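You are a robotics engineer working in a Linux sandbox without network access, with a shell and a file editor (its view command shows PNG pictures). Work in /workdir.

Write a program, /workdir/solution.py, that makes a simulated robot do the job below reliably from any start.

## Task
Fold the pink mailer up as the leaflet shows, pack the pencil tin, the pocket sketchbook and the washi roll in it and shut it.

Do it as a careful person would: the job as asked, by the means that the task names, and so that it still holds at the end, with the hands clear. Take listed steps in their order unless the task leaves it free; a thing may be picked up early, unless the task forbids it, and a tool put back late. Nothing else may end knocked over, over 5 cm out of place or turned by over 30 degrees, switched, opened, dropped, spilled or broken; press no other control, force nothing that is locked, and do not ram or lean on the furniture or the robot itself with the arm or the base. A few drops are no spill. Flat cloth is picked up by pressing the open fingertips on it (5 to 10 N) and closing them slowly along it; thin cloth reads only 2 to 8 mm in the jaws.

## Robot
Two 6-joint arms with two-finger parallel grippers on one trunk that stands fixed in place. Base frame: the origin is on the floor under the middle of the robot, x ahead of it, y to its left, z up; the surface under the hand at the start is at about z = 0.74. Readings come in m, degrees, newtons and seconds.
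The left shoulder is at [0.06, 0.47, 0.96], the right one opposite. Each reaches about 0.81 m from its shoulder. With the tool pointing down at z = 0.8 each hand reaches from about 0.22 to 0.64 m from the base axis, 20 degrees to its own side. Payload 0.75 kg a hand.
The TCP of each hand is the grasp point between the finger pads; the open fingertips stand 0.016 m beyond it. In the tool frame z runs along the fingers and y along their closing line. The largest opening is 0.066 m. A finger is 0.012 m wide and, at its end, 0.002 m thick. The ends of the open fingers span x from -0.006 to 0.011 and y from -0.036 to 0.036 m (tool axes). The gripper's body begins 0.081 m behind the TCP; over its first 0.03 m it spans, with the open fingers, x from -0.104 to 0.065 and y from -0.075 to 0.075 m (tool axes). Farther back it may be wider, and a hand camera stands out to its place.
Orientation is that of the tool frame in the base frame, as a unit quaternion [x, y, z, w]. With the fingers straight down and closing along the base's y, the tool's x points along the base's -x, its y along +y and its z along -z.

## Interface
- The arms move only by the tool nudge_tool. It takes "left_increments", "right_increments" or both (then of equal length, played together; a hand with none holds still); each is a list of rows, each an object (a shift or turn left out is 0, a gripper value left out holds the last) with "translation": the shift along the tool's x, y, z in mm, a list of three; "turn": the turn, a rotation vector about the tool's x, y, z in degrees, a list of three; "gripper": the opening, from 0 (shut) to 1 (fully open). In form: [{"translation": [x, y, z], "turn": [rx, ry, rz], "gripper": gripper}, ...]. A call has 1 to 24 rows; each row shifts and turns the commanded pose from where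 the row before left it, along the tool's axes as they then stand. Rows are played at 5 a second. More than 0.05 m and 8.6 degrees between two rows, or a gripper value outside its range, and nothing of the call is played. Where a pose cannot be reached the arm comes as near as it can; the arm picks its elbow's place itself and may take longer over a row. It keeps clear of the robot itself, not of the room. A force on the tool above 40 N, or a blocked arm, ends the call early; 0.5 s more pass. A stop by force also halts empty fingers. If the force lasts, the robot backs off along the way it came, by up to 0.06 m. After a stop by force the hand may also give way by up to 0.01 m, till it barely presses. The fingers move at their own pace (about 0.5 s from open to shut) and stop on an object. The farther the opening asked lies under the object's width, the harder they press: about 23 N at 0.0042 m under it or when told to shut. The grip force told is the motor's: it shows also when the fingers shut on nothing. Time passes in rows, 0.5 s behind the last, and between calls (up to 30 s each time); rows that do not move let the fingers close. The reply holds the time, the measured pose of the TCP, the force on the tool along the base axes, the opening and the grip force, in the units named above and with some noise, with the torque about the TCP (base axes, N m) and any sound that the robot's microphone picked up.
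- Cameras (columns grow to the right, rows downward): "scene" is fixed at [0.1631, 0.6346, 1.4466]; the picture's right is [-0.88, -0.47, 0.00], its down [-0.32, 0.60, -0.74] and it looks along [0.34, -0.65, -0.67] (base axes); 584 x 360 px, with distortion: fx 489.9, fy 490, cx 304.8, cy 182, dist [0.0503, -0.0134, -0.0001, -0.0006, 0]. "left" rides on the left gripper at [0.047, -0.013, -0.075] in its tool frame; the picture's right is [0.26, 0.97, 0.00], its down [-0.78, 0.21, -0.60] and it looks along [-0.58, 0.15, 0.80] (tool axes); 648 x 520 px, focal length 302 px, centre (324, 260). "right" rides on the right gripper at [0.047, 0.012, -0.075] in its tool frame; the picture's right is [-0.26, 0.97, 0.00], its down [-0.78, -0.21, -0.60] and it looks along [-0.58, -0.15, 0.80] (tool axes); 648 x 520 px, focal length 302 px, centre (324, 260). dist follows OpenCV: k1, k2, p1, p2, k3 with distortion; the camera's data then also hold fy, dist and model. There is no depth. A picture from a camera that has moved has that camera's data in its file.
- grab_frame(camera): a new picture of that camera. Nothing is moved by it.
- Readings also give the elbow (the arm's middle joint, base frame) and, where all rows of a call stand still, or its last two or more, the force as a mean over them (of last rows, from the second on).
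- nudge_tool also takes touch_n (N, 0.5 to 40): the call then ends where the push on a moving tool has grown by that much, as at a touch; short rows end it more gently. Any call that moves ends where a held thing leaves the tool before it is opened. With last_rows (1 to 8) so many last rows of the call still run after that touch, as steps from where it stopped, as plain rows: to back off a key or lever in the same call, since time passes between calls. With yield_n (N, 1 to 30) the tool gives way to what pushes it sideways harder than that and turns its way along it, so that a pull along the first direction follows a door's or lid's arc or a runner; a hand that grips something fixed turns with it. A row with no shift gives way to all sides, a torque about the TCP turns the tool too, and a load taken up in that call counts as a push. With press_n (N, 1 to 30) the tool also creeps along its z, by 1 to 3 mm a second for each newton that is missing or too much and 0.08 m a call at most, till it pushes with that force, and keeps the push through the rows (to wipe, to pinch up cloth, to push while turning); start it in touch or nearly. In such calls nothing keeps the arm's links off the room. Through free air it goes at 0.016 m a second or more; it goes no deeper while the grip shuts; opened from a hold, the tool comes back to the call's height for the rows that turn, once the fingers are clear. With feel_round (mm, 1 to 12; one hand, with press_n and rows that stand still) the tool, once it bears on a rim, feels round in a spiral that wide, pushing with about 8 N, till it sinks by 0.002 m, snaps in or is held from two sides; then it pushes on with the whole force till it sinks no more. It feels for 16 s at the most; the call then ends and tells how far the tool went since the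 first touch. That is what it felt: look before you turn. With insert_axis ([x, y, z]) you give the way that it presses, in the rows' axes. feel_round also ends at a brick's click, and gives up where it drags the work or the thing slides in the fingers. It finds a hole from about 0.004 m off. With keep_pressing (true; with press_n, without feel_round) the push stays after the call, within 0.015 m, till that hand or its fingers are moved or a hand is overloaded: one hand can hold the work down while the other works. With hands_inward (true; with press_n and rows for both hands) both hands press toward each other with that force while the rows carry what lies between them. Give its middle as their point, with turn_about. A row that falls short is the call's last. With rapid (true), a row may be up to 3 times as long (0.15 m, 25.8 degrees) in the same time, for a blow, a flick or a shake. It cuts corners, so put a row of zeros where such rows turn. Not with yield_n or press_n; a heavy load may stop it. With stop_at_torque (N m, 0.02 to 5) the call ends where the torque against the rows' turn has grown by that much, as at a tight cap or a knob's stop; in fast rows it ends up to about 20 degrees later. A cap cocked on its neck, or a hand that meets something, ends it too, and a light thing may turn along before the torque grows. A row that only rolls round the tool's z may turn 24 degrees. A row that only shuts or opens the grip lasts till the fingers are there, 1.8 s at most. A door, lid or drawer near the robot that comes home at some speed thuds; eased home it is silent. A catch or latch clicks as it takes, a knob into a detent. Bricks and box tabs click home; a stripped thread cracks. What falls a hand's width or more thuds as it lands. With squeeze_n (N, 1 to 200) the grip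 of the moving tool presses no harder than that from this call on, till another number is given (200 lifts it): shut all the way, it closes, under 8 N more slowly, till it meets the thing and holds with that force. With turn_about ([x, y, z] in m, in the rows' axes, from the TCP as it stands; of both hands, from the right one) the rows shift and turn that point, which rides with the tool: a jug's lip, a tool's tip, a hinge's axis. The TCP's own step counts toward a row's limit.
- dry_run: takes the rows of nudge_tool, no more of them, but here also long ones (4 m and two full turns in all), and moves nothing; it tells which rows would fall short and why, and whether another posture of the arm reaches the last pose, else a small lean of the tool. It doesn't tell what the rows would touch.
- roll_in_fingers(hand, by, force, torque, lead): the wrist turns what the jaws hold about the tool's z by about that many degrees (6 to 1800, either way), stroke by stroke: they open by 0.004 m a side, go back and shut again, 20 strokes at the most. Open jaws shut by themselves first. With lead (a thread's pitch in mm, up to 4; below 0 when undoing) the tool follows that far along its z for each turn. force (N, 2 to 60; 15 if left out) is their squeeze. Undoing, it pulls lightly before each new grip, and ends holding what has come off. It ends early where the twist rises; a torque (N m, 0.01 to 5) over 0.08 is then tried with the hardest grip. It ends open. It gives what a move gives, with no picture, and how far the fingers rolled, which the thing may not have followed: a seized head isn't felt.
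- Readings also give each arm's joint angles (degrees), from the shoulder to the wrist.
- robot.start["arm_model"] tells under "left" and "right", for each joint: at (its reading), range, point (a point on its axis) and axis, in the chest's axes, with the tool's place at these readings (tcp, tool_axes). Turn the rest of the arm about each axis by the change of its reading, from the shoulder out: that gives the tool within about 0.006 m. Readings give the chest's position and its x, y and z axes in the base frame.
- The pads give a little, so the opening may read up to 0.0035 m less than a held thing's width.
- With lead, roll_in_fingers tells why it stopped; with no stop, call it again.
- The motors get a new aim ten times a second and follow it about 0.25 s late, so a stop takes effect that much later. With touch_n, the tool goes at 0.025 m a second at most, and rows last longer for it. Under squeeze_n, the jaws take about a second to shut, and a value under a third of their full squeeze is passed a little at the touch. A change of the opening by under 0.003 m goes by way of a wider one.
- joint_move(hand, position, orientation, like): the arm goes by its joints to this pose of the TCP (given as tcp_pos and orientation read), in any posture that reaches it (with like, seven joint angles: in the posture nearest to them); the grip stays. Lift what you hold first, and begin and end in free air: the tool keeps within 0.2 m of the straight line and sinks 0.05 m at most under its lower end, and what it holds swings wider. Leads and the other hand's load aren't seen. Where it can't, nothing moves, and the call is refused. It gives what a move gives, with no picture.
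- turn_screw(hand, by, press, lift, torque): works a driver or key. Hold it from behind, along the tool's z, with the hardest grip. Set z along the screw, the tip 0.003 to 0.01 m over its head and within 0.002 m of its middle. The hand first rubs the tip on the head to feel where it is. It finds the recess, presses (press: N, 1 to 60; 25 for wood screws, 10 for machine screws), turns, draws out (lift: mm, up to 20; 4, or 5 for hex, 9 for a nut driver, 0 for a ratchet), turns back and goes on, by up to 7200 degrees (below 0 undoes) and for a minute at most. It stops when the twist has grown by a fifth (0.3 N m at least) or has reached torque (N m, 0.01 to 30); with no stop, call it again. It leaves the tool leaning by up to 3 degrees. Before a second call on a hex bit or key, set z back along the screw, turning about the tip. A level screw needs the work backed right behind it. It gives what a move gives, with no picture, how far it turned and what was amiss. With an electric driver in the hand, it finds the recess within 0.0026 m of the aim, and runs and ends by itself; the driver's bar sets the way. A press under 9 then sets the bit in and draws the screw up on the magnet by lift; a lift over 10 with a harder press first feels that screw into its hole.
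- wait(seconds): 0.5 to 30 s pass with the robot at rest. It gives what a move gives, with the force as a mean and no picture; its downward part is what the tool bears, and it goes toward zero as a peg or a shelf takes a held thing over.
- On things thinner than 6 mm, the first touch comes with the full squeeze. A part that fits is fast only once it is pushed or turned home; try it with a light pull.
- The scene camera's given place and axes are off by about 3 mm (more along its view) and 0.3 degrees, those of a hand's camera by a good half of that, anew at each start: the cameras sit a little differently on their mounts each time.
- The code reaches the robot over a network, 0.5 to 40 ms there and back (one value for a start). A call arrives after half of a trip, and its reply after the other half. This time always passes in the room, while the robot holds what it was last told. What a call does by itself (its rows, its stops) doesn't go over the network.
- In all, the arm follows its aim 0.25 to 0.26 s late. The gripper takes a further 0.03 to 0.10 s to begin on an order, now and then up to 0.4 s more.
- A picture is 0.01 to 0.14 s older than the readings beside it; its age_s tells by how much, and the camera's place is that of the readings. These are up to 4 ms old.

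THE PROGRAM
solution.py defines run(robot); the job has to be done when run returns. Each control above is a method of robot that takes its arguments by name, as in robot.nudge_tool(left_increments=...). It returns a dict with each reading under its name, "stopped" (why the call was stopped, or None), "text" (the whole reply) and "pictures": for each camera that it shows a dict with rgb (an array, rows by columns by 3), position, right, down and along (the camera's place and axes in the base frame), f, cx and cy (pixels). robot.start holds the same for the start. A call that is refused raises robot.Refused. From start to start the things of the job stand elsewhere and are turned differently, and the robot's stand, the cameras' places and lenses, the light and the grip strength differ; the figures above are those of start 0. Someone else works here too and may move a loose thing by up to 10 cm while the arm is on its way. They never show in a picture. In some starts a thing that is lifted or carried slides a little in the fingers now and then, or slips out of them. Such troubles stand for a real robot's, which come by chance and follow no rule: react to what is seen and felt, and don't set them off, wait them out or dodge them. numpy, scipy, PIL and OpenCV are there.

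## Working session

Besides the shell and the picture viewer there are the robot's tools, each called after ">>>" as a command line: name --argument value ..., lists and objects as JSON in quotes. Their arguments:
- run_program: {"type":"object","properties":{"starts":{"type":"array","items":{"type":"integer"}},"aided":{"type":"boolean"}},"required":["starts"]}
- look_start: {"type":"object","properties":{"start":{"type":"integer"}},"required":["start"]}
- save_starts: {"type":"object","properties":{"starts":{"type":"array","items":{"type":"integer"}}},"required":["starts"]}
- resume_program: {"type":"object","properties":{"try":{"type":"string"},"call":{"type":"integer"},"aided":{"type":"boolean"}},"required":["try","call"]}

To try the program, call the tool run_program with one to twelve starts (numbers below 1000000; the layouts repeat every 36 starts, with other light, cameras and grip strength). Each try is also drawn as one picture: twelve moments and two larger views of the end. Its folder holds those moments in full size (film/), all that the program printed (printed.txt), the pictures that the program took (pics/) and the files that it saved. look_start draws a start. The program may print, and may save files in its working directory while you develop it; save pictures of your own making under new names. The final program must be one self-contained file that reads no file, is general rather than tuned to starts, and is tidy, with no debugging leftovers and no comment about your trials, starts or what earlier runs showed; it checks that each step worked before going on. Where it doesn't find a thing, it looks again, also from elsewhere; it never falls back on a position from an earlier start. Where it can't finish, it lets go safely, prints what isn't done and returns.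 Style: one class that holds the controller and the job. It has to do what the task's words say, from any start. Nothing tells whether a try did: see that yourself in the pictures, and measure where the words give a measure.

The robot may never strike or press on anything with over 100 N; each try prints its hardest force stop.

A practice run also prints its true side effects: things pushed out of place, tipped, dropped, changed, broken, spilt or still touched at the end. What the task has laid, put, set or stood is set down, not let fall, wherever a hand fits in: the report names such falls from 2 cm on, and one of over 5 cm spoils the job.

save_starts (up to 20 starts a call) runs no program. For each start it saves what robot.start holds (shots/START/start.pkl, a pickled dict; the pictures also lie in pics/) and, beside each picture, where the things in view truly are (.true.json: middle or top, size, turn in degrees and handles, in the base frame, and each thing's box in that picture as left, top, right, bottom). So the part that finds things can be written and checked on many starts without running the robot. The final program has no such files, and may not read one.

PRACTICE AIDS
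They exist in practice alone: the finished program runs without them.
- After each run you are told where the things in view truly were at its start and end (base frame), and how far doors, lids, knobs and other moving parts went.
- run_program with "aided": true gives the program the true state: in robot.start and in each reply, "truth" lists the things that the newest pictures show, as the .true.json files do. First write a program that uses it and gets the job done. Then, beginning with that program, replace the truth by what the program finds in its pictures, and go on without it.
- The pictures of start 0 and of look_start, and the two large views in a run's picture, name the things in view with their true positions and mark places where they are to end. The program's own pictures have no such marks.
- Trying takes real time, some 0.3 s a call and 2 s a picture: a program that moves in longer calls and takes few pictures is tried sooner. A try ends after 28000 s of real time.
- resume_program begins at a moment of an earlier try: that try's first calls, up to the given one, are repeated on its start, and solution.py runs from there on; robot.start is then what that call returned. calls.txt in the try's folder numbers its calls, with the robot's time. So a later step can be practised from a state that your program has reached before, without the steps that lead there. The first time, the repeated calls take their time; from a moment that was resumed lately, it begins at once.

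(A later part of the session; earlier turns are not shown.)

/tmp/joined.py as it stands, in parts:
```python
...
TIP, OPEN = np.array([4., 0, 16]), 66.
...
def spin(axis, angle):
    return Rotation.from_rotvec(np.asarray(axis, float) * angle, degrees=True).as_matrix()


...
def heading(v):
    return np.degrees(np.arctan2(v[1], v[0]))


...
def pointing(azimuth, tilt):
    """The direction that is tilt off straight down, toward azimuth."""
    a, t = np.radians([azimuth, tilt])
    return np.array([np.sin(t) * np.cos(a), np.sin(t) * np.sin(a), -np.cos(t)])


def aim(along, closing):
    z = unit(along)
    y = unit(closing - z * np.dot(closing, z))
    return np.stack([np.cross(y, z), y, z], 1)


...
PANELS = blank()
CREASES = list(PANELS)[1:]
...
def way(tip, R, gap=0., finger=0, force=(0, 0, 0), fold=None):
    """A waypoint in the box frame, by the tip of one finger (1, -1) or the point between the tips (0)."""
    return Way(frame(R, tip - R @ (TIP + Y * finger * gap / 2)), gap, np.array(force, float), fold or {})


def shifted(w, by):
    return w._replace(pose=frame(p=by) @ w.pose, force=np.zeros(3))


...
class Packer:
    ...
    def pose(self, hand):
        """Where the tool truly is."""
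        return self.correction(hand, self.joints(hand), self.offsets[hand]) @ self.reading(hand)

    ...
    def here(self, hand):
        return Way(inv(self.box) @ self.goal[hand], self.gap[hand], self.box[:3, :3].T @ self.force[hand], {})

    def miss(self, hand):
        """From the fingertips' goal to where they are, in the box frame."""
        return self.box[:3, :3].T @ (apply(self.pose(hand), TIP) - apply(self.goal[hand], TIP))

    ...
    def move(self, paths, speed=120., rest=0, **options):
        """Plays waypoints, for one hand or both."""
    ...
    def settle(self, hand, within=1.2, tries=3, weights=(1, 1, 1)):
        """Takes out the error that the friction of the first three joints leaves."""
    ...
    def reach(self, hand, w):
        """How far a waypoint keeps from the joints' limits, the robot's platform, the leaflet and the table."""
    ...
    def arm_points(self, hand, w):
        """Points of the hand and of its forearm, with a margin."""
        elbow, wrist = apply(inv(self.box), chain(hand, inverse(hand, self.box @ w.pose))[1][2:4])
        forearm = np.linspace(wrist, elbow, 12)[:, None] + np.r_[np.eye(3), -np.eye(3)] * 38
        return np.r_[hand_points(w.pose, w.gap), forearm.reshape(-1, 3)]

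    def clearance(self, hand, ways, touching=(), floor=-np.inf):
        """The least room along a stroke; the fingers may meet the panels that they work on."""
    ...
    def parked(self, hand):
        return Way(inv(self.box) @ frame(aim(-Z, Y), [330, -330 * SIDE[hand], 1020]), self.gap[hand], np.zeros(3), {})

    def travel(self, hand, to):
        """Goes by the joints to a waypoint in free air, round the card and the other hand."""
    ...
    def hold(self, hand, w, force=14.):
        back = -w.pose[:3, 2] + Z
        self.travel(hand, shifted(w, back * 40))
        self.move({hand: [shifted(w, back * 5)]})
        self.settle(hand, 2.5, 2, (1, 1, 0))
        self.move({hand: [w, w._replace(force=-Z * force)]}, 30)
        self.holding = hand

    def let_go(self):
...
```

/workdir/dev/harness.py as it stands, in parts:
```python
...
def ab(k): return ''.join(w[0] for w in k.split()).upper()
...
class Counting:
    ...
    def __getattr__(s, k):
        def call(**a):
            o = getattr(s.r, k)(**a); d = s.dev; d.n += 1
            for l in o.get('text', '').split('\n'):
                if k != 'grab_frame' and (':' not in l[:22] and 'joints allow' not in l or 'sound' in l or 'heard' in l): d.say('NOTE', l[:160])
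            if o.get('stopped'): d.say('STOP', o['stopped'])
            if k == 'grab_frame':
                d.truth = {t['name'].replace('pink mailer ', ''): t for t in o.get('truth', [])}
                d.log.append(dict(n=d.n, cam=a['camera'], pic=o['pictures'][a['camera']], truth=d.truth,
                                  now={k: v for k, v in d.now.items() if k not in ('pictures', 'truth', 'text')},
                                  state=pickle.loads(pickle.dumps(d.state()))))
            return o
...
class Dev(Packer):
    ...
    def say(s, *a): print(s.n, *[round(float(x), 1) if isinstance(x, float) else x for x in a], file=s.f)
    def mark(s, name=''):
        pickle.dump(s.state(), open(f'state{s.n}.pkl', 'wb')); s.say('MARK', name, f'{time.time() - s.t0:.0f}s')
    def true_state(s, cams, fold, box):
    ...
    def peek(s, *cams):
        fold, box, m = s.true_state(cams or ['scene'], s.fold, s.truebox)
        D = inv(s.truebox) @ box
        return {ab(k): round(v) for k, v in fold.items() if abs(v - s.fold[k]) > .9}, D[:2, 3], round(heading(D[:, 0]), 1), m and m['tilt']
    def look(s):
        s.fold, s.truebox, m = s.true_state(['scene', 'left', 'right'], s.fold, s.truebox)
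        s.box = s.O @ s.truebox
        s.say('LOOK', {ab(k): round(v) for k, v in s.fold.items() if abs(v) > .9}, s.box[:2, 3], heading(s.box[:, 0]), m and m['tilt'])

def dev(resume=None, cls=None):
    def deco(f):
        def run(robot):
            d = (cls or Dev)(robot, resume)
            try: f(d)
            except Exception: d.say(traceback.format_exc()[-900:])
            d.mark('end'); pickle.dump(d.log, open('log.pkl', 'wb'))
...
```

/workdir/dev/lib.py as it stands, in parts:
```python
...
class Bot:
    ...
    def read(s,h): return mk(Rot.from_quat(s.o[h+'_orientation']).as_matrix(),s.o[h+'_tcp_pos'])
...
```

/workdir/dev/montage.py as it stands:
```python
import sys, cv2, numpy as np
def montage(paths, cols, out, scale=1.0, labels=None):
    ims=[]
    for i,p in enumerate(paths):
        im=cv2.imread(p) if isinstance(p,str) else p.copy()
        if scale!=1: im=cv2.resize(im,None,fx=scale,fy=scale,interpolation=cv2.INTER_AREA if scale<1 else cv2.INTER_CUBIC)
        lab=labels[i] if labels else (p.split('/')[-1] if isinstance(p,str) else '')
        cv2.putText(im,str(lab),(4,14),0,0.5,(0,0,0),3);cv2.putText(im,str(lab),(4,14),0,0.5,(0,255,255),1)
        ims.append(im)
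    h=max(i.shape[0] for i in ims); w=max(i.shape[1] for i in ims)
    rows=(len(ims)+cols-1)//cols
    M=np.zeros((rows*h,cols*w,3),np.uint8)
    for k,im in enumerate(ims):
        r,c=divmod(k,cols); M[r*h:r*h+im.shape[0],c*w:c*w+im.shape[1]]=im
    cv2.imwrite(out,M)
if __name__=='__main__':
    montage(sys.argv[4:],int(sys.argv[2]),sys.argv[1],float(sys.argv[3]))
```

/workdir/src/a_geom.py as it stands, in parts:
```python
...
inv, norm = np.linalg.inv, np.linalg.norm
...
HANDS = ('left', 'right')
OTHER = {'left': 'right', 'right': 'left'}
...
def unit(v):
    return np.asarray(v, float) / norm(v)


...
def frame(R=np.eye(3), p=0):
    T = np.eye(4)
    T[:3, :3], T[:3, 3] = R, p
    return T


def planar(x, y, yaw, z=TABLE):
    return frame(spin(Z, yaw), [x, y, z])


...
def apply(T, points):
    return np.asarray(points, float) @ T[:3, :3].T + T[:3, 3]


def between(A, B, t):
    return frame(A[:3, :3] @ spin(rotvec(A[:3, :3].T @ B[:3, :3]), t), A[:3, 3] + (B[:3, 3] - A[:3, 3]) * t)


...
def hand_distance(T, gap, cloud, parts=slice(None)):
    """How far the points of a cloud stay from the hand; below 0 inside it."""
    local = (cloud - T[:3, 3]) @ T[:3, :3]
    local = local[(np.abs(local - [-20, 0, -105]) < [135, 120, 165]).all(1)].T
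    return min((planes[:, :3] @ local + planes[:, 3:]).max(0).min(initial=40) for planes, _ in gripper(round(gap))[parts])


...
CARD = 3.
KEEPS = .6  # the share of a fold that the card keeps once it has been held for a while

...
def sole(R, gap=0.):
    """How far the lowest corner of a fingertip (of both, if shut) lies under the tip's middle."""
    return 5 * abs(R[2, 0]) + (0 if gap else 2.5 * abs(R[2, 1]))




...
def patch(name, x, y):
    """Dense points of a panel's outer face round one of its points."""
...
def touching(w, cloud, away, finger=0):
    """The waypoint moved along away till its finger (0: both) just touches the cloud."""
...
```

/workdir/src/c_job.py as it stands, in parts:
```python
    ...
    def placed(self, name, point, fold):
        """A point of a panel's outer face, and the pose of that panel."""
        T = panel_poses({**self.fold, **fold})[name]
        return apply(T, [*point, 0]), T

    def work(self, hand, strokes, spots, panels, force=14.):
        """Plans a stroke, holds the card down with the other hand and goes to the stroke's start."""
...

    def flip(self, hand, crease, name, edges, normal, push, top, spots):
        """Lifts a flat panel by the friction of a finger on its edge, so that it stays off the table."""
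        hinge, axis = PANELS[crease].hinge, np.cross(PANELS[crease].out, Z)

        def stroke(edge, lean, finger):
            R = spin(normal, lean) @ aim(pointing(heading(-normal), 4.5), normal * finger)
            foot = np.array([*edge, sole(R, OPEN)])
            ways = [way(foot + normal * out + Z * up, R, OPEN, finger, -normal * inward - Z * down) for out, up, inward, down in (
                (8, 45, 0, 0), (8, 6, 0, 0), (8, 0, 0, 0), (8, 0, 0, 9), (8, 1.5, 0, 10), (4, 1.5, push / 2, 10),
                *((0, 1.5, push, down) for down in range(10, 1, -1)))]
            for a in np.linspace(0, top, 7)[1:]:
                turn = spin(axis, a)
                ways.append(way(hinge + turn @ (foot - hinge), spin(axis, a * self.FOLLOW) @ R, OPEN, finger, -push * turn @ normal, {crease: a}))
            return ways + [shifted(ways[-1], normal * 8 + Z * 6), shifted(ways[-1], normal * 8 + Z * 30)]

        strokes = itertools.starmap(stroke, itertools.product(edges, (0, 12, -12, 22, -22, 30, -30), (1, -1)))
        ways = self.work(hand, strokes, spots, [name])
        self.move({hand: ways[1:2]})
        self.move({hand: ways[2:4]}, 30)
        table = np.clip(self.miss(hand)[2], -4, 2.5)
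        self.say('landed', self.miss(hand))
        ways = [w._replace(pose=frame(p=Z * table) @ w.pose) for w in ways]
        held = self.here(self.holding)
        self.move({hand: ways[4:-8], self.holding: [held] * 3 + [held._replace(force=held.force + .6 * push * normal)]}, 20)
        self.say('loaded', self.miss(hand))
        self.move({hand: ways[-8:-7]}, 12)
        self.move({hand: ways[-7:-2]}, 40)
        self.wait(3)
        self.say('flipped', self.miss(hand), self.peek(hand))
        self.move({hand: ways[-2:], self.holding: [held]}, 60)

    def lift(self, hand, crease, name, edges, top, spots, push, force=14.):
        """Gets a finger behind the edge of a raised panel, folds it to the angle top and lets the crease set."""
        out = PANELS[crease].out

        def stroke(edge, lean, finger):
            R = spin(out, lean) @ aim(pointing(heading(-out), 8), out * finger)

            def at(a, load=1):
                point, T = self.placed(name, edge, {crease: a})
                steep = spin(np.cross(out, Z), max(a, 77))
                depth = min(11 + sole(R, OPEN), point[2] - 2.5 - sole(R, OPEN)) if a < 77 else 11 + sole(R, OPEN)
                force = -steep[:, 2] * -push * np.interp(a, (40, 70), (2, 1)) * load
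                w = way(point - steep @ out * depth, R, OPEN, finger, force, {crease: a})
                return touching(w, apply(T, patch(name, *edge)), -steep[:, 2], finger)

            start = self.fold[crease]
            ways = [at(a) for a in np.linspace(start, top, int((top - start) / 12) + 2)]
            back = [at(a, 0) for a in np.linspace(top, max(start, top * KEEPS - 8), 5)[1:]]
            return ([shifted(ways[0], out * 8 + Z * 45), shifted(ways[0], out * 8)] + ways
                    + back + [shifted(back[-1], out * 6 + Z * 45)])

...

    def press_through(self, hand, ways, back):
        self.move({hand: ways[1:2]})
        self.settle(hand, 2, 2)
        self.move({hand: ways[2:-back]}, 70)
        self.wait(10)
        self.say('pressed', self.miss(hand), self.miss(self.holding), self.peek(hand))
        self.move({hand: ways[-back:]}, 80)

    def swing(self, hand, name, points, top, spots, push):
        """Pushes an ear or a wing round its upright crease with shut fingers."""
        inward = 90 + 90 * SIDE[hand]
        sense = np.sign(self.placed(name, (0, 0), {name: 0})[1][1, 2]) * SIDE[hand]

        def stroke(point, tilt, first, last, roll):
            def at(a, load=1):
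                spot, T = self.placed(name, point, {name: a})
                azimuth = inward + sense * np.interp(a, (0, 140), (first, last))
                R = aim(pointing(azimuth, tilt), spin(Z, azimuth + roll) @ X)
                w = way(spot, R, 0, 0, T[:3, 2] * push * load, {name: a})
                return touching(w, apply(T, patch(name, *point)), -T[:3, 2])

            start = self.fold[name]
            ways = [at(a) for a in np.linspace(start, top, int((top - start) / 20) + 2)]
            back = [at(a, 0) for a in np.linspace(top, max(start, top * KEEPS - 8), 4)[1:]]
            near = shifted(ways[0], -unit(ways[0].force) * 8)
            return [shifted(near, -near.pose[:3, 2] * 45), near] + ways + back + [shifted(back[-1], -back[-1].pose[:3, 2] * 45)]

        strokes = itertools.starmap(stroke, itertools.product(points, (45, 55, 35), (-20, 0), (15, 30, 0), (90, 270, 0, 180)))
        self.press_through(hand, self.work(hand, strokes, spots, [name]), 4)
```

>>> resume_program --try "023_start29" --call 43 --aided true

```text
start 29: the program ran to its end; ended at 214 s after 75 calls; force stops 0; side effects: parcel is still touched; picture: runs/031_start29/film.png
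truly, at the start (base frame, m): pink mailer middle [0.366, -0.065, 0.741], turned -102.0 degrees; pencil tin middle [0.52, 0.273, 0.754], turned -90.0 degrees; pink mailer inside top [0.37, -0.066, 0.743], turned -102.0 degrees; pocket sketchbook middle [0.367, 0.285, 0.754], turned -11.0 degrees; washi roll middle [0.445, 0.279, 0.754], turned -95.0 degrees; pink mailer front wall middle [0.286, -0.048, 0.741], turned to 0.0 degrees (shut 90.0, open 0.0); pink mailer back wall middle [0.448, -0.083, 0.741], turned to -0.0 degrees (shut 90.0, open 0.0); pink mailer right outer wall middle [0.342, -0.178, 0.741], turned to -0.0 degrees (shut 90.0, open 0.0); pink mailer right front ear middle [0.265, -0.148, 0.741], turned to -0.0 degrees (shut 90.0, open 0.0); order board middle [0.445, 0.279, 0.745], turned -95.0 degrees; pink mailer left front ear middle [0.308, 0.052, 0.741], turned to -0.0 degrees (shut 90.0, open 0.0); pink mailer left outer wall middle [0.39, 0.047, 0.741], turned to -0.0 degrees (shut 90.0, open 0.0); pink mailer right back ear middle [0.425, -0.182, 0.741], turned to 0.0 degrees (shut 90.0, open 0.0); pink mailer right wall top middle [0.335, -0.212, 0.741], turned to -0.0 degrees (shut 90.0, open 0.0); pink mailer left back ear middle [0.468, 0.018, 0.741], turned to 0.0 degrees (shut 90.0, open 0.0); pink mailer left wall top middle [0.398, 0.081, 0.741], turned to -0.0 degrees (shut 90.0, open 0.0)
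truly, at the end (base frame, m): pink mailer middle [0.369, -0.066, 0.741], turned -99.0 degrees; pencil tin middle [0.52, 0.273, 0.754], turned -90.0 degrees; pink mailer inside top [0.373, -0.067, 0.743], turned -99.0 degrees; pocket sketchbook middle [0.367, 0.285, 0.754], turned -11.0 degrees; washi roll middle [0.445, 0.279, 0.754], turned -95.0 degrees; pink mailer left outer wall middle [0.388, 0.047, 0.742], turned to 0.3 degrees (shut 90.0, open 0.0); pink mailer left back ear middle [0.466, 0.022, 0.742], turned to 0.1 degrees (shut 90.0, open 0.0); pink mailer back wall middle [0.451, -0.08, 0.741], turned to 0.0 degrees (shut 90.0, open 0.0); pink mailer front wall middle [0.287, -0.053, 0.742], turned to 0.0 degrees (shut 90.0, open 0.0); pink mailer left wall top middle [0.393, 0.082, 0.742], turned to -0.3 degrees (shut 90.0, open 0.0); pink mailer right front ear middle [0.272, -0.154, 0.742], turned to 0.0 degrees (shut 90.0, open 0.0); pink mailer left front ear middle [0.305, 0.048, 0.742], turned to 0.0 degrees (shut 90.0, open 0.0); pink mailer left inner wall middle [0.399, 0.115, 0.742], turned to -0.2 degrees (shut 90.0, open 0.0); pink mailer left lid wing middle [0.546, 0.001, 0.742], turned to -0.0 degrees (shut 90.0, open 0.0); pink mailer lid middle [0.531, -0.093, 0.742], turned to 0.1 degrees (shut 90.0, open 0.0); pink mailer right outer wall middle [0.35, -0.18, 0.742], turned to 0.4 degrees (shut 90.0, open 0.0)
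truly, parts that move: pink mailer front wall turns from 90 (shut) to 0 (open) degrees: 0 at the start, 0 to 5 on the way, 0 at the end; pink mailer back wall turns from 90 (shut) to 0 (open) degrees: -0 at the start, -0 to 2.8 on the way, 0 at the end; pink mailer right outer wall turns from 90 (shut) to 0 (open) degrees: -0 at the start, -0 to 2.3 on the way, 0.4 at the end; pink mailer right front ear turns from 90 (shut) to 0 (open) degrees: -0 at the start, -0 to -0 on the way, 0 at the end; pink mailer left front ear turns from 90 (shut) to 0 (open) degrees: -0 at the start, -0 to -0 on the way, 0 at the end; pink mailer left outer wall turns from 90 (shut) to 0 (open) degrees: -0 at the start, -0 to 2.8 on the way, 0.3 at the end; pink mailer right back ear turns from 90 (shut) to 0 (open) degrees: 0 at the start, 0 to 0 on the way, 0 at the end; pink mailer right wall top turns from 90 (shut) to 0 (open) degrees: -0 at the start, -0.1 to 4.4 on the way, -0.1 at the end
```

```bash
cd /workdir; ./o | grep -v travel
```

```text
43 plan right 9.3
51 landed [-2. -3.8 1.7]
52 loaded [ 2.2 -0.2 -1.5]
56 flipped [ -8.7 -16.2 -5.7] ({'FW': 1}, ([ 0.8, -0.4]), (-0.9), 0)
60 LOOK {'FW': 1} [367.2 -59.7] -101.4 0
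60 MARK 29s
62 plan right 8.8
70 landed [ 1.5 -1.4 1.2]
71 loaded [ 0.4 -3.2 -1.6]
75 flipped [-6.5 -3.8 -1.3] ({}, ([-0.1, 0.4]), (0.3), 0)
79 LOOK {} [367.6 -59.7] -101.1 0
79 MARK 67s
81 plan left 8.8
90 landed [ 0.6 -4.8 -0.6]
91 loaded [-0.2 -4.4 -1.6]
95 flipped [12.3 -8.7 1.4] ({}, ([-1., -0.]), (-0.2), 0)
99 LOOK {} [367.8 -58.7] -101.3 0
99 MARK 109s
101 plan right 8.2
109 landed [0.3 0.7 0.1]
110 loaded [ 1. 2.4 -1.4]
114 flipped [ 7. 20. -4.6] ({}, ([1.5, 2.6]), (2.3), 0)
118 LOOK {} [370. -60.7] -99.0 0
118 MARK 147s
118 MARK end 147s
```

```bash
cd /workdir; cat > solution.py <<'E'
import sys; sys.path.insert(0,'/workdir/dev')
from harness import *
@dev(('023_start29',43))
def run(s):
    R=aim(pointing(0,24),Y*-1);s.hold('left',way(np.array([-38,20,4.]),R));s.mark()
    hand='right';normal=-Y;hinge=PANELS['front wall'].hinge;axis=-X;N=7
    def ang():
        s.robot.grab_frame(camera='right');return s.truth['front wall']['now']
    for tl,lean in ((8,0),(4,0),(14,0),(22,0),(32,0),(8,12),(8,-12),(22,15),(4,0),(8,0)):
        foot=np.array([40,-114.3,0])
        for f in(1,-1):
            R=spin(normal,lean)@aim(pointing(heading(-normal),tl),normal*f)
            if s.reach(hand,way(foot+normal*8,R,OPEN,f))>0: break
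        else: s.say('skip',tl,lean);continue
        W=lambda o,u,F=0*Z:way(foot+normal*o+Z*u,R,OPEN,f,F)
        s.fold,s.truebox,m=s.true_state(['scene'],s.fold,s.truebox);s.box=s.O@s.truebox;s.fold['front wall']=0
        s.travel(hand,W(8,40));s.move({hand:[W(8,20),W(8,8)]},80)
        s.move({hand:[W(8,1),W(8,1,-9*Z)]},30);m0=s.miss(hand);foot=foot+Z*(m0[2]+1)
        held=s.here('left');held=held._replace(force=-14*Z)
        s.move({hand:[W(8,1.5,-10*Z),W(4,1.5,-10*Z-N*normal/2),W(0,1.5,-10*Z-N*normal)]+[W(0,1.5,-P*Z-N*normal) for P in np.linspace(9,2,8)],'left':[held,held._replace(force=held.force+.6*N*normal)]},20);m2=s.miss(hand)
        turn=spin(axis,13);out=[]
        for n in (7,6,5,4,3,2,1):
            s.move({hand:[way(hinge+turn@(foot-hinge),R,OPEN,f,-n*turn@normal)]},12)
            out.append(ang())
            if out[-1]<3: break
        s.say(tl,lean,m0,m2,out,s.miss(hand))
        s.move({hand:[shifted(s.here(hand),normal*8),W(8,50)],'left':[held]})
E
```

```text
(no output)
```

>>> resume_program --try "023_start29" --call 43 --aided true

```text
start 29: the program ran to its end; ended at 112 s after 41 calls; force stops 0; side effects: parcel is still touched; picture: runs/032_start29/film.png
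truly, at the start (base frame, m): pink mailer middle [0.366, -0.065, 0.741], turned -102.0 degrees; pencil tin middle [0.52, 0.273, 0.754], turned -90.0 degrees; pink mailer inside top [0.37, -0.066, 0.743], turned -102.0 degrees; pocket sketchbook middle [0.367, 0.285, 0.754], turned -11.0 degrees; washi roll middle [0.445, 0.279, 0.754], turned -95.0 degrees; pink mailer front wall middle [0.286, -0.048, 0.741], turned to 0.0 degrees (shut 90.0, open 0.0); pink mailer back wall middle [0.448, -0.083, 0.741], turned to -0.0 degrees (shut 90.0, open 0.0); pink mailer right outer wall middle [0.342, -0.178, 0.741], turned to -0.0 degrees (shut 90.0, open 0.0); pink mailer right front ear middle [0.265, -0.148, 0.741], turned to -0.0 degrees (shut 90.0, open 0.0); order board middle [0.445, 0.279, 0.745], turned -95.0 degrees; pink mailer left front ear middle [0.308, 0.052, 0.741], turned to -0.0 degrees (shut 90.0, open 0.0); pink mailer left outer wall middle [0.39, 0.047, 0.741], turned to -0.0 degrees (shut 90.0, open 0.0); pink mailer right back ear middle [0.425, -0.182, 0.741], turned to 0.0 degrees (shut 90.0, open 0.0); pink mailer right wall top middle [0.335, -0.212, 0.741], turned to -0.0 degrees (shut 90.0, open 0.0); pink mailer left back ear middle [0.468, 0.018, 0.741], turned to 0.0 degrees (shut 90.0, open 0.0); pink mailer left wall top middle [0.398, 0.081, 0.741], turned to -0.0 degrees (shut 90.0, open 0.0)
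truly, at the end (base frame, m): pink mailer middle [0.369, -0.066, 0.741], turned -98.0 degrees; pencil tin middle [0.52, 0.273, 0.754], turned -90.0 degrees; pink mailer inside top [0.373, -0.066, 0.743], turned -98.0 degrees; pocket sketchbook middle [0.367, 0.285, 0.754], turned -11.0 degrees; washi roll middle [0.445, 0.279, 0.754], turned -95.0 degrees; pink mailer left outer wall middle [0.386, 0.048, 0.741], turned to 0.0 degrees (shut 90.0, open 0.0); pink mailer front wall middle [0.287, -0.054, 0.742], turned to 0.0 degrees (shut 90.0, open 0.0); pink mailer left back ear middle [0.465, 0.024, 0.742], turned to 0.0 degrees (shut 90.0, open 0.0); pink mailer back wall middle [0.451, -0.078, 0.742], turned to 0.0 degrees (shut 90.0, open 0.0); pink mailer right front ear middle [0.273, -0.155, 0.742], turned to 0.0 degrees (shut 90.0, open 0.0); pink mailer left wall top middle [0.391, 0.082, 0.742], turned to -0.0 degrees (shut 90.0, open 0.0); pink mailer left front ear middle [0.304, 0.048, 0.742], turned to 0.0 degrees (shut 90.0, open 0.0); pink mailer left inner wall middle [0.396, 0.116, 0.742], turned to -0.0 degrees (shut 90.0, open 0.0); pink mailer right outer wall middle [0.352, -0.18, 0.742], turned to 0.2 degrees (shut 90.0, open 0.0); pink mailer left lid wing middle [0.546, 0.004, 0.742], turned to 0.0 degrees (shut 90.0, open 0.0); pink mailer lid middle [0.532, -0.09, 0.742], turned to -0.0 degrees (shut 90.0, open 0.0)
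truly, parts that move: pink mailer front wall turns from 90 (shut) to 0 (open) degrees: 0 at the start, 0 to 11.5 on the way, 0 at the end; pink mailer back wall turns from 90 (shut) to 0 (open) degrees: -0 at the start, -0 to 0.1 on the way, 0 at the end; pink mailer right outer wall turns from 90 (shut) to 0 (open) degrees: -0 at the start, -0 to 0.3 on the way, 0.2 at the end; pink mailer right front ear turns from 90 (shut) to 0 (open) degrees: -0 at the start, -0 to -0 on the way, 0 at the end; pink mailer left front ear turns from 90 (shut) to 0 (open) degrees: -0 at the start, -0 to -0 on the way, 0 at the end; pink mailer left outer wall turns from 90 (shut) to 0 (open) degrees: -0 at the start, -0 to -0 on the way, 0 at the end; pink mailer right back ear turns from 90 (shut) to 0 (open) degrees: 0 at the start, 0 to 0 on the way, 0 at the end; pink mailer right wall top turns from 90 (shut) to 0 (open) degrees: -0 at the start, -0 to -0 on the way, -0 at the end
```

```bash
cd /workdir; ./o | grep -v travel
```

```text
46 MARK 5s
46 skip 8 0
63 4 0 [ 1.6 -1.1 -1.2] [ 1.3 0.3 -1.1] [10.7, 11.1, 11.2, 11.4, 11.5, 0.0] [1.9 6.3 0.4]
64 skip 14 0
64 skip 22 0
64 skip 32 0
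75 8 12 [ 1.1 -0.6 0.1] [ 1.6 1.6 -1.1] [9.6, 10.1, 0.0] [4. 9.5 0.3]
76 skip 8 -12
76 skip 22 15
83 4 0 [ 2.8 -0.3 -1.1] [ 1.6 0.7 -1.5] [0.0] [ 8.5 23.3 0.9]
84 skip 8 0
84 MARK end 57s
```

```bash
cd /workdir; python - <<'E'
import pickle,cv2,numpy as np,sys
sys.path.insert(0,'dev')
from montage import montage
log=pickle.load(open('runs/029_start29/log.pkl','rb'))
ims=[];lab=[]
for r in log:
    if r['n'] in (54,60,64,102,108,110):
        im=r['pic']['rgb'][135:225,390:470,::-1].astype(np.float32)/255
        ims.append((np.clip(im**.5*1.2,0,1)*255).astype(np.uint8));lab.append(r['n'])
montage(ims,3,'view/a.png',5,lab)
E
```

```text
(no output)
```

View /workdir/view/a.png

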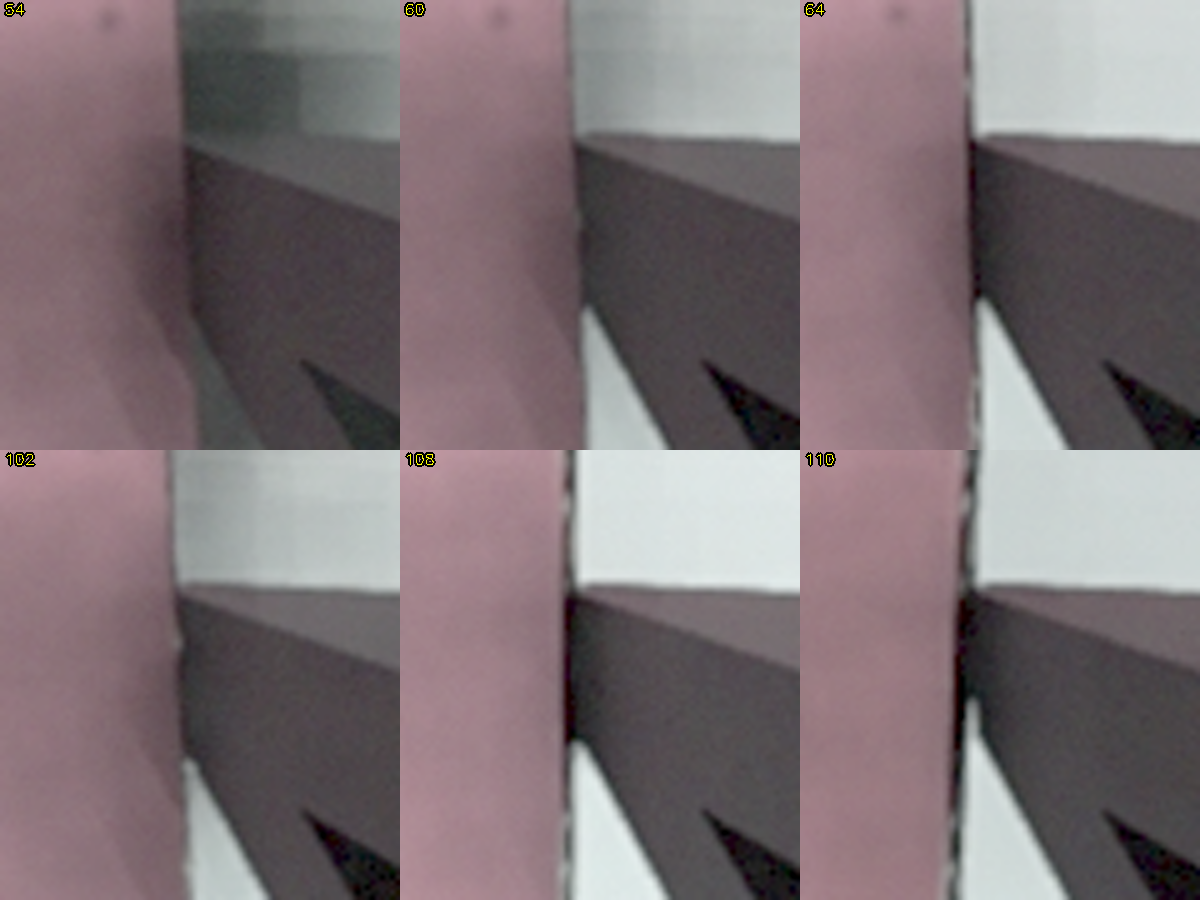

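```bash
cd /workdir; cat > solution.py <<'E'
import sys; sys.path.insert(0,'/workdir/dev')
from harness import *
@dev(('032_start29',46))
def run(s):
    hand='right';normal=X;hinge=PANELS['right outer wall'].hinge;axis=-Y
    def ang():
        s.robot.grab_frame(camera='right');return [s.truth.get('right '+k,{}).get('now') for k in('outer wall','wall top','inner wall')]
    for tl,N,D in ((55,5,9),(55,8,15),(45,5,9),(35,5,9),(25,5,9),(15,5,9),(8,5,9),(4.5,5,9),(8,7,9),(25,7,9)):
        foot=np.array([214,22.,0])
        for f in(1,-1):
            R=aim(pointing(heading(-normal),tl),normal*f)
            if s.reach(hand,way(foot+normal*8,R,OPEN,f))>0: break
        else: s.say('skip',tl);continue
        W=lambda o,u,F=0*Z:way(foot+normal*o+Z*u,R,OPEN,f,F)
        s.fold,s.truebox,m=s.true_state(['scene'],s.fold,s.truebox);s.box=s.O@s.truebox;s.fold=dict.fromkeys(CREASES,0.)
        s.travel(hand,W(8,40));s.move({hand:[W(8,20),W(8,8)]},80)
        s.move({hand:[W(8,1),W(8,1,-D*Z)]},30);m0=s.miss(hand);foot=foot+Z*(m0[2]+1)
        held=s.here('left');held=held._replace(force=-14*Z)
        s.move({hand:[W(8,1.5,-(D+1)*Z),W(4,1.5,-(D+1)*Z-N*normal/2),W(0,1.5,-(D+1)*Z-N*normal)]+[W(0,1.5,-P*Z-N*normal) for P in np.linspace(D,2,8)],'left':[held,held._replace(force=held.force+.6*N*normal)]},20)
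        s.say('TILT',tl,N,D,m0,s.miss(hand),ang());m2=s.miss(hand)
        for a in (4,10,16,22):
            turn=spin(axis,a)
            s.move({hand:[way(hinge+turn@(foot-hinge),R,OPEN,f,-N*turn@normal)]},20)
            m=s.miss(hand);A=ang();s.say('   ',a,m,A)
            if A[0] is not None and A[0]<.7 and a>4: break
        s.move({hand:[shifted(s.here(hand),normal*25),W(15,60)],'left':[held]})
E
```

```text
(no output)
```

>>> resume_program --try "032_start29" --call 46 --aided true

```text
start 29: the program ran to its end; ended at 244 s after 140 calls; force stops 1, the hardest at 42 N; side effects: parcel is still touched; picture: runs/033_start29/film.png
truly, at the start (base frame, m): pink mailer middle [0.366, -0.065, 0.741], turned -102.0 degrees; pencil tin middle [0.52, 0.273, 0.754], turned -90.0 degrees; pink mailer inside top [0.37, -0.066, 0.743], turned -102.0 degrees; pocket sketchbook middle [0.367, 0.285, 0.754], turned -11.0 degrees; washi roll middle [0.445, 0.279, 0.754], turned -95.0 degrees; pink mailer front wall middle [0.286, -0.048, 0.741], turned to 0.0 degrees (shut 90.0, open 0.0); pink mailer back wall middle [0.448, -0.083, 0.741], turned to -0.0 degrees (shut 90.0, open 0.0); pink mailer right outer wall middle [0.342, -0.178, 0.741], turned to -0.0 degrees (shut 90.0, open 0.0); pink mailer right front ear middle [0.265, -0.148, 0.741], turned to -0.0 degrees (shut 90.0, open 0.0); order board middle [0.445, 0.279, 0.745], turned -95.0 degrees; pink mailer left front ear middle [0.308, 0.052, 0.741], turned to -0.0 degrees (shut 90.0, open 0.0); pink mailer left outer wall middle [0.39, 0.047, 0.741], turned to -0.0 degrees (shut 90.0, open 0.0); pink mailer right back ear middle [0.425, -0.182, 0.741], turned to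 0.0 degrees (shut 90.0, open 0.0); pink mailer right wall top middle [0.335, -0.212, 0.741], turned to -0.0 degrees (shut 90.0, open 0.0); pink mailer left back ear middle [0.468, 0.018, 0.741], turned to 0.0 degrees (shut 90.0, open 0.0); pink mailer left wall top middle [0.398, 0.081, 0.741], turned to -0.0 degrees (shut 90.0, open 0.0)
truly, at the end (base frame, m): pink mailer middle [0.368, -0.065, 0.741], turned -101.0 degrees; pencil tin middle [0.52, 0.273, 0.754], turned -90.0 degrees; pink mailer inside top [0.372, -0.066, 0.743], turned -101.0 degrees; pocket sketchbook middle [0.367, 0.285, 0.754], turned -11.0 degrees; washi roll middle [0.445, 0.279, 0.754], turned -95.0 degrees; pink mailer right inner wall middle [0.334, -0.246, 0.746], turned to 0.0 degrees (shut 90.0, open 0.0); pink mailer right wall top middle [0.341, -0.212, 0.744], turned to 0.9 degrees (shut 90.0, open 0.0); pink mailer left outer wall middle [0.389, 0.048, 0.742], turned to 0.1 degrees (shut 90.0, open 0.0); pink mailer back wall middle [0.45, -0.08, 0.742], turned to 0.0 degrees (shut 90.0, open 0.0); pink mailer left back ear middle [0.467, 0.021, 0.742], turned to 0.1 degrees (shut 90.0, open 0.0); pink mailer right outer wall middle [0.347, -0.178, 0.743], turned to 2.5 degrees (shut 90.0, open 0.0); pink mailer left wall top middle [0.396, 0.082, 0.742], turned to -0.0 degrees (shut 90.0, open 0.0); pink mailer front wall middle [0.287, -0.05, 0.742], turned to 0.8 degrees (shut 90.0, open 0.0); pink mailer left front ear middle [0.307, 0.051, 0.742], turned to -0.0 degrees (shut 90.0, open 0.0); pink mailer right back ear middle [0.429, -0.181, 0.741], turned to 0.0 degrees (shut 90.0, open 0.0); pink mailer left inner wall middle [0.402, 0.116, 0.742], turned to -0.0 degrees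 (shut 90.0, open 0.0)
truly, parts that move: pink mailer front wall turns from 90 (shut) to 0 (open) degrees: 0 at the start, 0 to 1 on the way, 0.8 at the end; pink mailer back wall turns from 90 (shut) to 0 (open) degrees: -0 at the start, -0 to -0 on the way, 0 at the end; pink mailer right outer wall turns from 90 (shut) to 0 (open) degrees: -0 at the start, -0 to 17.9 on the way, 2.5 at the end; pink mailer right front ear turns from 90 (shut) to 0 (open) degrees: -0 at the start, -0 to -0 on the way, -0 at the end; pink mailer left front ear turns from 90 (shut) to 0 (open) degrees: -0 at the start, -0 to -0 on the way, -0 at the end; pink mailer left outer wall turns from 90 (shut) to 0 (open) degrees: -0 at the start, -0 to 0.1 on the way, 0.1 at the end; pink mailer right back ear turns from 90 (shut) to 0 (open) degrees: 0 at the start, 0 to 0 on the way, 0 at the end; pink mailer right wall top turns from 90 (shut) to 0 (open) degrees: -0 at the start, -0.7 to 15.3 on the way, 0.9 at the end
```

```bash
cd /workdir; ./o | grep -v travel
```

```text
53 TILT 55 5 9 [-1.7 0.5 1.2] [ 0.6 1.6 -1. ] [0.1, -0.0, -0.0]
55 4 [0.6 1.4 1. ] [-0.0, 4.2, 4.5]
57 10 [-1.7 0.5 2.8] [-0.0, 11.2, 11.5]
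64 TILT 55 8 15 [-3.9 -1.4 0.6] [1. 2.1 0.3] [0.0, 0.5, 0.5]
66 4 [0.6 1.9 1.4] [-0.0, 4.1, 4.8]
68 10 [-1.9 1.3 4.4] [-0.0, 11.7, 12.4]
75 TILT 45 5 9 [-2.7 -1.6 1.1] [ 0.2 1.7 -1. ] [0.8, -0.7, -0.6]
77 4 [0.1 0.9 0.8] [-0.0, 4.4, 4.5]
79 10 [-1.4 -0.2 3. ] [2.3, 9.1, 9.0]
81 16 [-4. -1.3 4.3] [4.3, 14.1, 13.9]
83 22 [-5.2 -1.6 3.8] [9.4, 15.3, 14.8]
90 TILT 35 5 9 [-3.5 -1.8 1. ] [-3.2 -2.7 -1.1] [1.7, 1.9, 0.5]
92 4 [-5.7 -1.2 3.1] [-0.0, 9.0, 7.8]
94 10 [-7.4 -1.4 5.7] [6.1, 10.5, 8.8]
96 16 [-8.2 -2.7 5.6] [12.4, 10.3, 8.5]
98 22 [-7.9 -4.5 5.3] [17.9, 10.4, 8.4]
105 TILT 25 5 9 [-2. -3.1 1. ] [-1.2 -2.2 -1.6] [1.5, 0.5, -0.5]
107 4 [-3.6 -1.3 2.8] [4.7, 4.1, 2.7]
109 10 [-5.8 -1.6 3.7] [6.7, 9.0, 7.4]
111 16 [-7.2 -2.3 4.3] [13.2, 9.0, 7.5]
114 22 [-5.8 -4.1 1. ] [16.7, 10.0, 8.0]
125 TILT 15 5 9 [-0.5 -0.3 1.2] [ 1.9 1.2 -1.9] [2.2, 0.8, -0.0]
127 4 [-1.1 0.2 -1.7] [5.4, 1.1, -0.2]
129 10 [-1.9 0.4 -0.5] [6.1, 7.1, 5.6]
131 16 [-3.2 0.1 -0.3] [11.2, 8.9, 7.2]
133 22 [-5.2 -2. 0.6] [17.8, 9.4, 7.5]
140 TILT 8 5 9 [-0.3 -0.8 0.8] [ 4.3 0.9 -1.9] [2.5, 0.9, -0.0]
142 4 [-0.7 0.9 -1.9] [5.6, 0.9, -0.1]
144 10 [-1.8 0.5 -1.3] [5.9, 7.4, 5.9]
146 16 [-3.2 0.3 -0.5] [10.2, 9.6, 8.0]
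148 22 [-4.2 -0.6 -0.1] [16.4, 10.2, 8.2]
155 TILT 4.5 5 9 [-1. -2.9 1. ] [ 6.5 -1.4 -2.7] [2.2, 1.0, 0.1]
157 4 [-0.5 -0.5 -2.6] [5.3, 0.9, -0.2]
159 10 [-1.3 -0.8 -2.1] [6.4, 6.6, 5.1]
161 16 [-2.9 -1. -0.9] [9.9, 9.8, 8.1]
163 22 [-3.7 -1.5 -0.6] [15.6, 10.6, 8.8]
170 TILT 8 7 9 [ 1.1 -0.4 0.7] [ 0.1 1.7 -1.2] [2.5, 0.9, 0.0]
172 4 [-0.5 1. -2. ] [5.6, 0.9, -0.1]
174 10 [-2. 0.6 -1. ] [5.0, 8.3, 7.0]
176 16 [-4.7 0.4 0.9] [8.0, 12.6, 11.0]
178 22 [-5.6 -1.5 0.1] [14.8, 12.4, 10.7]
186 NOTE stopped in row 6 (right hand): the force on the tool passed its limit at 42 N (the readings are from after the stop); the commanded pose is now the measured one
186 STOP stopped in row 6 (right hand): the force on the tool passed its limit at 42 N (the readings are from after the stop); the commanded pose is now the measured one
186 Traceback (most recent call last):
 File "/workdir/dev/harness.py", line 74, in run
 try: f(d)
 ~^^^
 File "solution.py", line 19, in run
 s.move({hand:[W(8,1.5,-(D+1)*Z),W(4,1.5,-(D+1)*Z-N*normal/2),W(0,1.5,-(D+1)*Z-N*normal)]+[W(0,1.5,-P*Z-N*normal) for P in np.linspace(D,2,8)],'left':[held,held._replace(force=held.force+.6*N*normal)]},20)
 ~~~~~~^^^^^^^^^^^^^^^^^^^^^^^^^^^^^^^^^^^^^^^^^^^^^^^^^^^^^^^^^^^^^^^^^^^^^^^^^^^^^^^^^^^^^^^^^^^^^^^^^^^^^^^^^^^^^^^^^^^^^^^^^^^^^^^^^^^^^^^^^^^^^^^^^^^^^^^^^^^^^^^^^^^^^^^^^^^^^^^^^^^^^^^^^^^^^^^^^^^^^^
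 File "/tmp/joined.py", line 355, in move
 raise Halt(self.now['stopped'])
RuntimeError: stopped in row 6 (right hand): the force on the tool passed its limit at 42 N (the readings are from after the stop); the commanded pose is now the measured one

186 MARK end 219s
```

```bash
cd /workdir; python - <<'E'
p='src/c_job.py';s=open(p).read()
a=s.index("    def flip(");b=s.index("    def press_through(")
s=s[:a]+'''    def lift(self, hand, crease, name, edges, top, spots, push, tilts=(40, 32, 24, 16, 8), force=14.):
        """Gets a finger under the edge of a panel, folds it to the angle top and lets the crease set."""
        hinge, out = PANELS[crease].hinge, PANELS[crease].out
        axis, start = np.cross(out, Z), self.fold[crease]
        flat = self.placed(name, edges[0], {})[0][2] < 7

        def stroke(tilt, edge, lean, finger):
            def attitude(a):
                return spin(out, lean) @ aim(pointing(heading(-out), np.interp(a, (25, 80), (tilt, 8))), out * finger)

            def under(a, load=1):
                point, T = self.placed(name, edge, {crease: a})
                R = attitude(a)
                steep = spin(axis, max(a, 85 - np.interp(a, (25, 80), (tilt, 8))))
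                depth = min(11 + sole(R, OPEN), point[2] - 2.5 - sole(R, OPEN)) if a < 77 else 11 + sole(R, OPEN)
                inward = -out * np.interp(a, (20, 60), (SCOOP if flat else push, 0))
                w = way(point - steep @ out * depth, R, OPEN, finger, (T[:3, 2] * push + inward) * load, {crease: a})
                return touching(w, apply(T, patch(name, *edge)), -steep[:, 2], finger)

            R = attitude(0)
            foot = np.array([*edge, sole(R, OPEN)])
            if flat:
                ways = [way(foot + out * away + Z * up, R, OPEN, finger, -out * inward - Z * down) for away, up, inward, down in (
                    (8, 45, 0, 0), (8, 6, 0, 0), (8, 0, 0, 0), (8, 0, 0, 7), (8, 1.5, 0, 8), (4, 1.5, SCOOP / 2, 8),
                    *((0, 1.5, SCOOP, down) for down in range(8, 1, -1)))]
                ways += [way(hinge + spin(axis, a) @ (foot - hinge), R, OPEN, finger, -SCOOP * spin(axis, a) @ out, {crease: a})
                         for a in (8, 16, 24)]
            else:
                ways = [shifted(under(start), out * 8 + Z * 45), shifted(under(start), out * 8)]
            first = 36 if flat else start
            ways += [under(a) for a in np.linspace(first, top, int((top - first) / 12) + 2)]
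            ways += [under(a, 0) for a in np.linspace(top, max(start, top * KEEPS - 10), 5)[1:]]
            return ways + [shifted(ways[-1], out * 8 + Z * 45)]

        strokes = itertools.starmap(stroke, itertools.product(tilts, edges, (0, 12, -12, 24, -24), (1, -1)))
        ways = self.work(hand, strokes, spots, [name], force)
        self.say('tool', ways[0].pose[:3, 2] * 100)
        self.move({hand: ways[1:2]})
        if flat:
            self.move({hand: ways[2:4]}, 30)
            table = Z * np.clip(self.miss(hand)[2], -4, 2.5)
            self.say('landed', self.miss(hand))
            held = self.here(self.holding)
            self.move({hand: [w._replace(pose=frame(p=table) @ w.pose) for w in ways[4:16]],
                       self.holding: [held] * 3 + [held._replace(force=held.force + .6 * SCOOP * out)]}, 20)
            self.say('scooped', self.miss(hand), self.peek(hand))
            self.move({hand: ways[16:17], self.holding: [held]}, 40)
        else:
            self.settle(hand, 2, 2)
        self.press_through(hand, ways[17 if flat else 2:], 5)

'''+s[b:]
s=s.replace('''        self.move({hand: ways[1:2]})
        self.settle(hand, 2, 2)
        self.move({hand: ways[2:-back]}, 70)
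''','''        self.move({hand: ways[:-back]}, 70)
''')
s=s.replace('''        self.press_through(hand, self.work(hand, strokes, spots, [name]), 4)
''','''        ways = self.work(hand, strokes, spots, [name])
        self.say('tool', ways[0].pose[:3, 2] * 100)
        self.move({hand: ways[1:2]})
        self.settle(hand, 2, 2)
        self.press_through(hand, ways[2:], 4)

    def drag(self, hand, to):
        """Slides the mailer toward a pose with both open fingertips on its base."""
        self.let_go()

        def stroke(tilt, roll):
            closing = spin(Z, roll) @ X
            R = aim(pointing(roll + 90, tilt), closing)
            w = way(Z * (CARD + sole(R, OPEN)), R, OPEN)
            return [shifted(w, Z * 90), shifted(w, Z * 5), w]

        def room(ways):
            moved = inv(self.box) @ to
            return min(self.clearance(hand, ways), *(self.reach(hand, w._replace(pose=moved @ w.pose)) for w in ways), 10)

        ways = max(itertools.starmap(stroke, itertools.product((0, 15, -15, 28, -28), (0, 180, 90, 270, 45, 135, 225, 315))), key=room)
        self.say('drag', room(ways))
        if hand_distance(self.here(OTHER[hand]).pose, self.gap[OTHER[hand]], self.arm_points(hand, ways[0])) < 39:
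            self.travel(OTHER[hand], self.parked(OTHER[hand]))
        self.travel(hand, ways[0])
        self.move({hand: ways[1:2]})
        pressed = ways[2]._replace(force=-12 * Z)
        self.move({hand: [ways[2], pressed]}, 30)
        moved = inv(self.box) @ to
        path = [between(np.eye(4), moved, t) @ pressed.pose for t in np.linspace(0, 1, 9)[1:]]
        pull = unit(moved[:3, 3] + 1e-6) * 4
        self.move({hand: [pressed._replace(pose=T, force=pressed.force + pull) for T in path] + [pressed._replace(pose=path[-1])]}, 60)
        self.box, self.holding = to, hand
        self.let_go()
''')
open(p,'w').write(s)
p='src/a_geom.py';s=open(p).read()
s=s.replace("KEEPS = .6","SCOOP = 5.  # the push on an edge that a finger is to get under\nKEEPS = .6")
open(p,'w').write(s)
p='dev/harness.py';s=open(p).read()
s=s.replace("            if k == 'grab_frame':\n","""            if k != 'grab_frame':
                for h in HANDS:
                    if norm(o[h + '_force']) > 28: d.say('force', h, np.array(o[h + '_force']))
            if k == 'grab_frame':
""")
s=s.replace("d.say(traceback.format_exc()[-900:])","d.say('\\n'.join(l[:150] for l in traceback.format_exc().split('\\n') if '^^' not in l)[-700:])")
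s=s.replace("return {ab(k): round(v) for k, v in fold.items() if abs(v - s.fold[k]) > .9}, D[:2, 3], round(heading(D[:, 0]), 1), m and m['tilt']","return ' '.join(f'{ab(k)}={v:.0f}' for k, v in fold.items() if abs(v - s.fold[k]) > 1.4) + f' | {D[0, 3]:.0f} {D[1, 3]:.0f} {heading(D[:, 0]):.1f} t{m and m[\"tilt\"]}'")
s=s.replace("{ab(k): round(v) for k, v in s.fold.items() if abs(v) > .9}","' '.join(f'{ab(k)}={v:.0f}' for k, v in s.fold.items() if abs(v) > 1.4)")
open(p,'w').write(s)
E
cat > solution.py <<'E'
import sys; sys.path.insert(0,'/workdir/dev')
from harness import *
@dev(('023_start29',43))
def run(s):
    spots=[(-20,0),(-40,0),(-20,20),(-40,-15)]
    s.lift('right','right lid wing','right lid wing',[(125.8,174)],55,spots,1.3)
    s.look();s.mark()
    assert s.placed('right lid wing',(103,196.5),{})[0][2]>7
    s.lift('right','back wall','right lid wing',[(103,196.5)],112,spots,1.,(8,))
    s.look();s.mark()
    assert s.fold['back wall']>40
    s.lift('right','back wall','right lid wing',[(103,196.5)],150,[(-138,30),(-140,15)],1.,(8,),20)
    s.look();s.mark()
    s.drag('right',planar(415,-55,-90))
    s.look();s.mark()
E
```

```text
(no output)
```

>>> resume_program --try "023_start29" --call 43 --aided true

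```text
start 29: the program ran to its end; ended at 111 s after 18 calls; force stops 0; side effects: parcel is still touched; picture: runs/034_start29/film.png
truly, at the start (base frame, m): pink mailer middle [0.366, -0.065, 0.741], turned -102.0 degrees; pencil tin middle [0.52, 0.273, 0.754], turned -90.0 degrees; pink mailer inside top [0.37, -0.066, 0.743], turned -102.0 degrees; pocket sketchbook middle [0.367, 0.285, 0.754], turned -11.0 degrees; washi roll middle [0.445, 0.279, 0.754], turned -95.0 degrees; pink mailer front wall middle [0.286, -0.048, 0.741], turned to 0.0 degrees (shut 90.0, open 0.0); pink mailer back wall middle [0.448, -0.083, 0.741], turned to -0.0 degrees (shut 90.0, open 0.0); pink mailer right outer wall middle [0.342, -0.178, 0.741], turned to -0.0 degrees (shut 90.0, open 0.0); pink mailer right front ear middle [0.265, -0.148, 0.741], turned to -0.0 degrees (shut 90.0, open 0.0); order board middle [0.445, 0.279, 0.745], turned -95.0 degrees; pink mailer left front ear middle [0.308, 0.052, 0.741], turned to -0.0 degrees (shut 90.0, open 0.0); pink mailer left outer wall middle [0.39, 0.047, 0.741], turned to -0.0 degrees (shut 90.0, open 0.0); pink mailer right back ear middle [0.425, -0.182, 0.741], turned to 0.0 degrees (shut 90.0, open 0.0); pink mailer right wall top middle [0.335, -0.212, 0.741], turned to -0.0 degrees (shut 90.0, open 0.0); pink mailer left back ear middle [0.468, 0.018, 0.741], turned to 0.0 degrees (shut 90.0, open 0.0); pink mailer left wall top middle [0.398, 0.081, 0.741], turned to -0.0 degrees (shut 90.0, open 0.0)
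truly, at the end (base frame, m): pink mailer middle [0.368, -0.065, 0.741], turned -99.0 degrees; pencil tin middle [0.52, 0.273, 0.754], turned -90.0 degrees; pink mailer inside top [0.372, -0.065, 0.743], turned -99.0 degrees; pocket sketchbook middle [0.367, 0.285, 0.754], turned -11.0 degrees; washi roll middle [0.445, 0.279, 0.754], turned -95.0 degrees; pink mailer front wall middle [0.286, -0.052, 0.742], turned to 1.0 degrees (shut 90.0, open 0.0); pink mailer left outer wall middle [0.386, 0.049, 0.742], turned to 0.0 degrees (shut 90.0, open 0.0); pink mailer right lid wing middle [0.515, -0.184, 0.742], turned to 0.3 degrees (shut 90.0, open 0.0); pink mailer back wall middle [0.45, -0.078, 0.741], turned to 0.0 degrees (shut 90.0, open 0.0); pink mailer left front ear middle [0.303, 0.049, 0.742], turned to 0.0 degrees (shut 90.0, open 0.0); pink mailer right back ear middle [0.432, -0.179, 0.742], turned to 0.0 degrees (shut 90.0, open 0.0); pink mailer lid middle [0.53, -0.09, 0.742], turned to -0.0 degrees (shut 90.0, open 0.0); pink mailer right outer wall middle [0.35, -0.178, 0.741], turned to 0.0 degrees (shut 90.0, open 0.0); pink mailer right front ear middle [0.271, -0.153, 0.742], turned to -0.0 degrees (shut 90.0, open 0.0); pink mailer tuck flap middle [0.607, -0.103, 0.742], turned to 0.0 degrees (shut 90.0, open 0.0); pink mailer right wall top middle [0.344, -0.213, 0.742], turned to -0.0 degrees (shut 90.0, open 0.0)
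truly, parts that move: pink mailer front wall turns from 90 (shut) to 0 (open) degrees: 0 at the start, 0 to 1 on the way, 1 at the end; pink mailer back wall turns from 90 (shut) to 0 (open) degrees: -0 at the start, -0 to -0 on the way, 0 at the end; pink mailer right outer wall turns from 90 (shut) to 0 (open) degrees: -0 at the start, -0 to -0 on the way, 0 at the end; pink mailer right front ear turns from 90 (shut) to 0 (open) degrees: -0 at the start, -0 to -0 on the way, -0 at the end; pink mailer left front ear turns from 90 (shut) to 0 (open) degrees: -0 at the start, -0 to -0 on the way, 0 at the end; pink mailer left outer wall turns from 90 (shut) to 0 (open) degrees: -0 at the start, -0 to -0 on the way, 0 at the end; pink mailer right back ear turns from 90 (shut) to 0 (open) degrees: 0 at the start, 0 to 0 on the way, 0 at the end; pink mailer right wall top turns from 90 (shut) to 0 (open) degrees: -0 at the start, -0 to -0 on the way, -0 at the end
```

```bash
cd /workdir; ./o | grep -v travel
```

```text
43 plan right 10.0
49 tool [-64.3 -0. -76.6]
51 landed [-0.4 -0.6 2.9]
53 scooped [-14.5 -14.7 -1.8] | 0 2 1.8 t0
57 pressed [-8.3 -5.9 0.6] [-2.4 0.5 -1.2] | 0 2 1.8 t0
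61 LOOK [369.2 -59.5] -98.7 0
61 MARK 32s
61 Traceback (most recent call last):
 File "/workdir/dev/harness.py", line 77, in run
 try: f(d)
 File "solution.py", line 8, in run
 assert s.placed('right lid wing',(103,196.5),{})[0][2]>7
AssertionError

61 MARK end 32s
```

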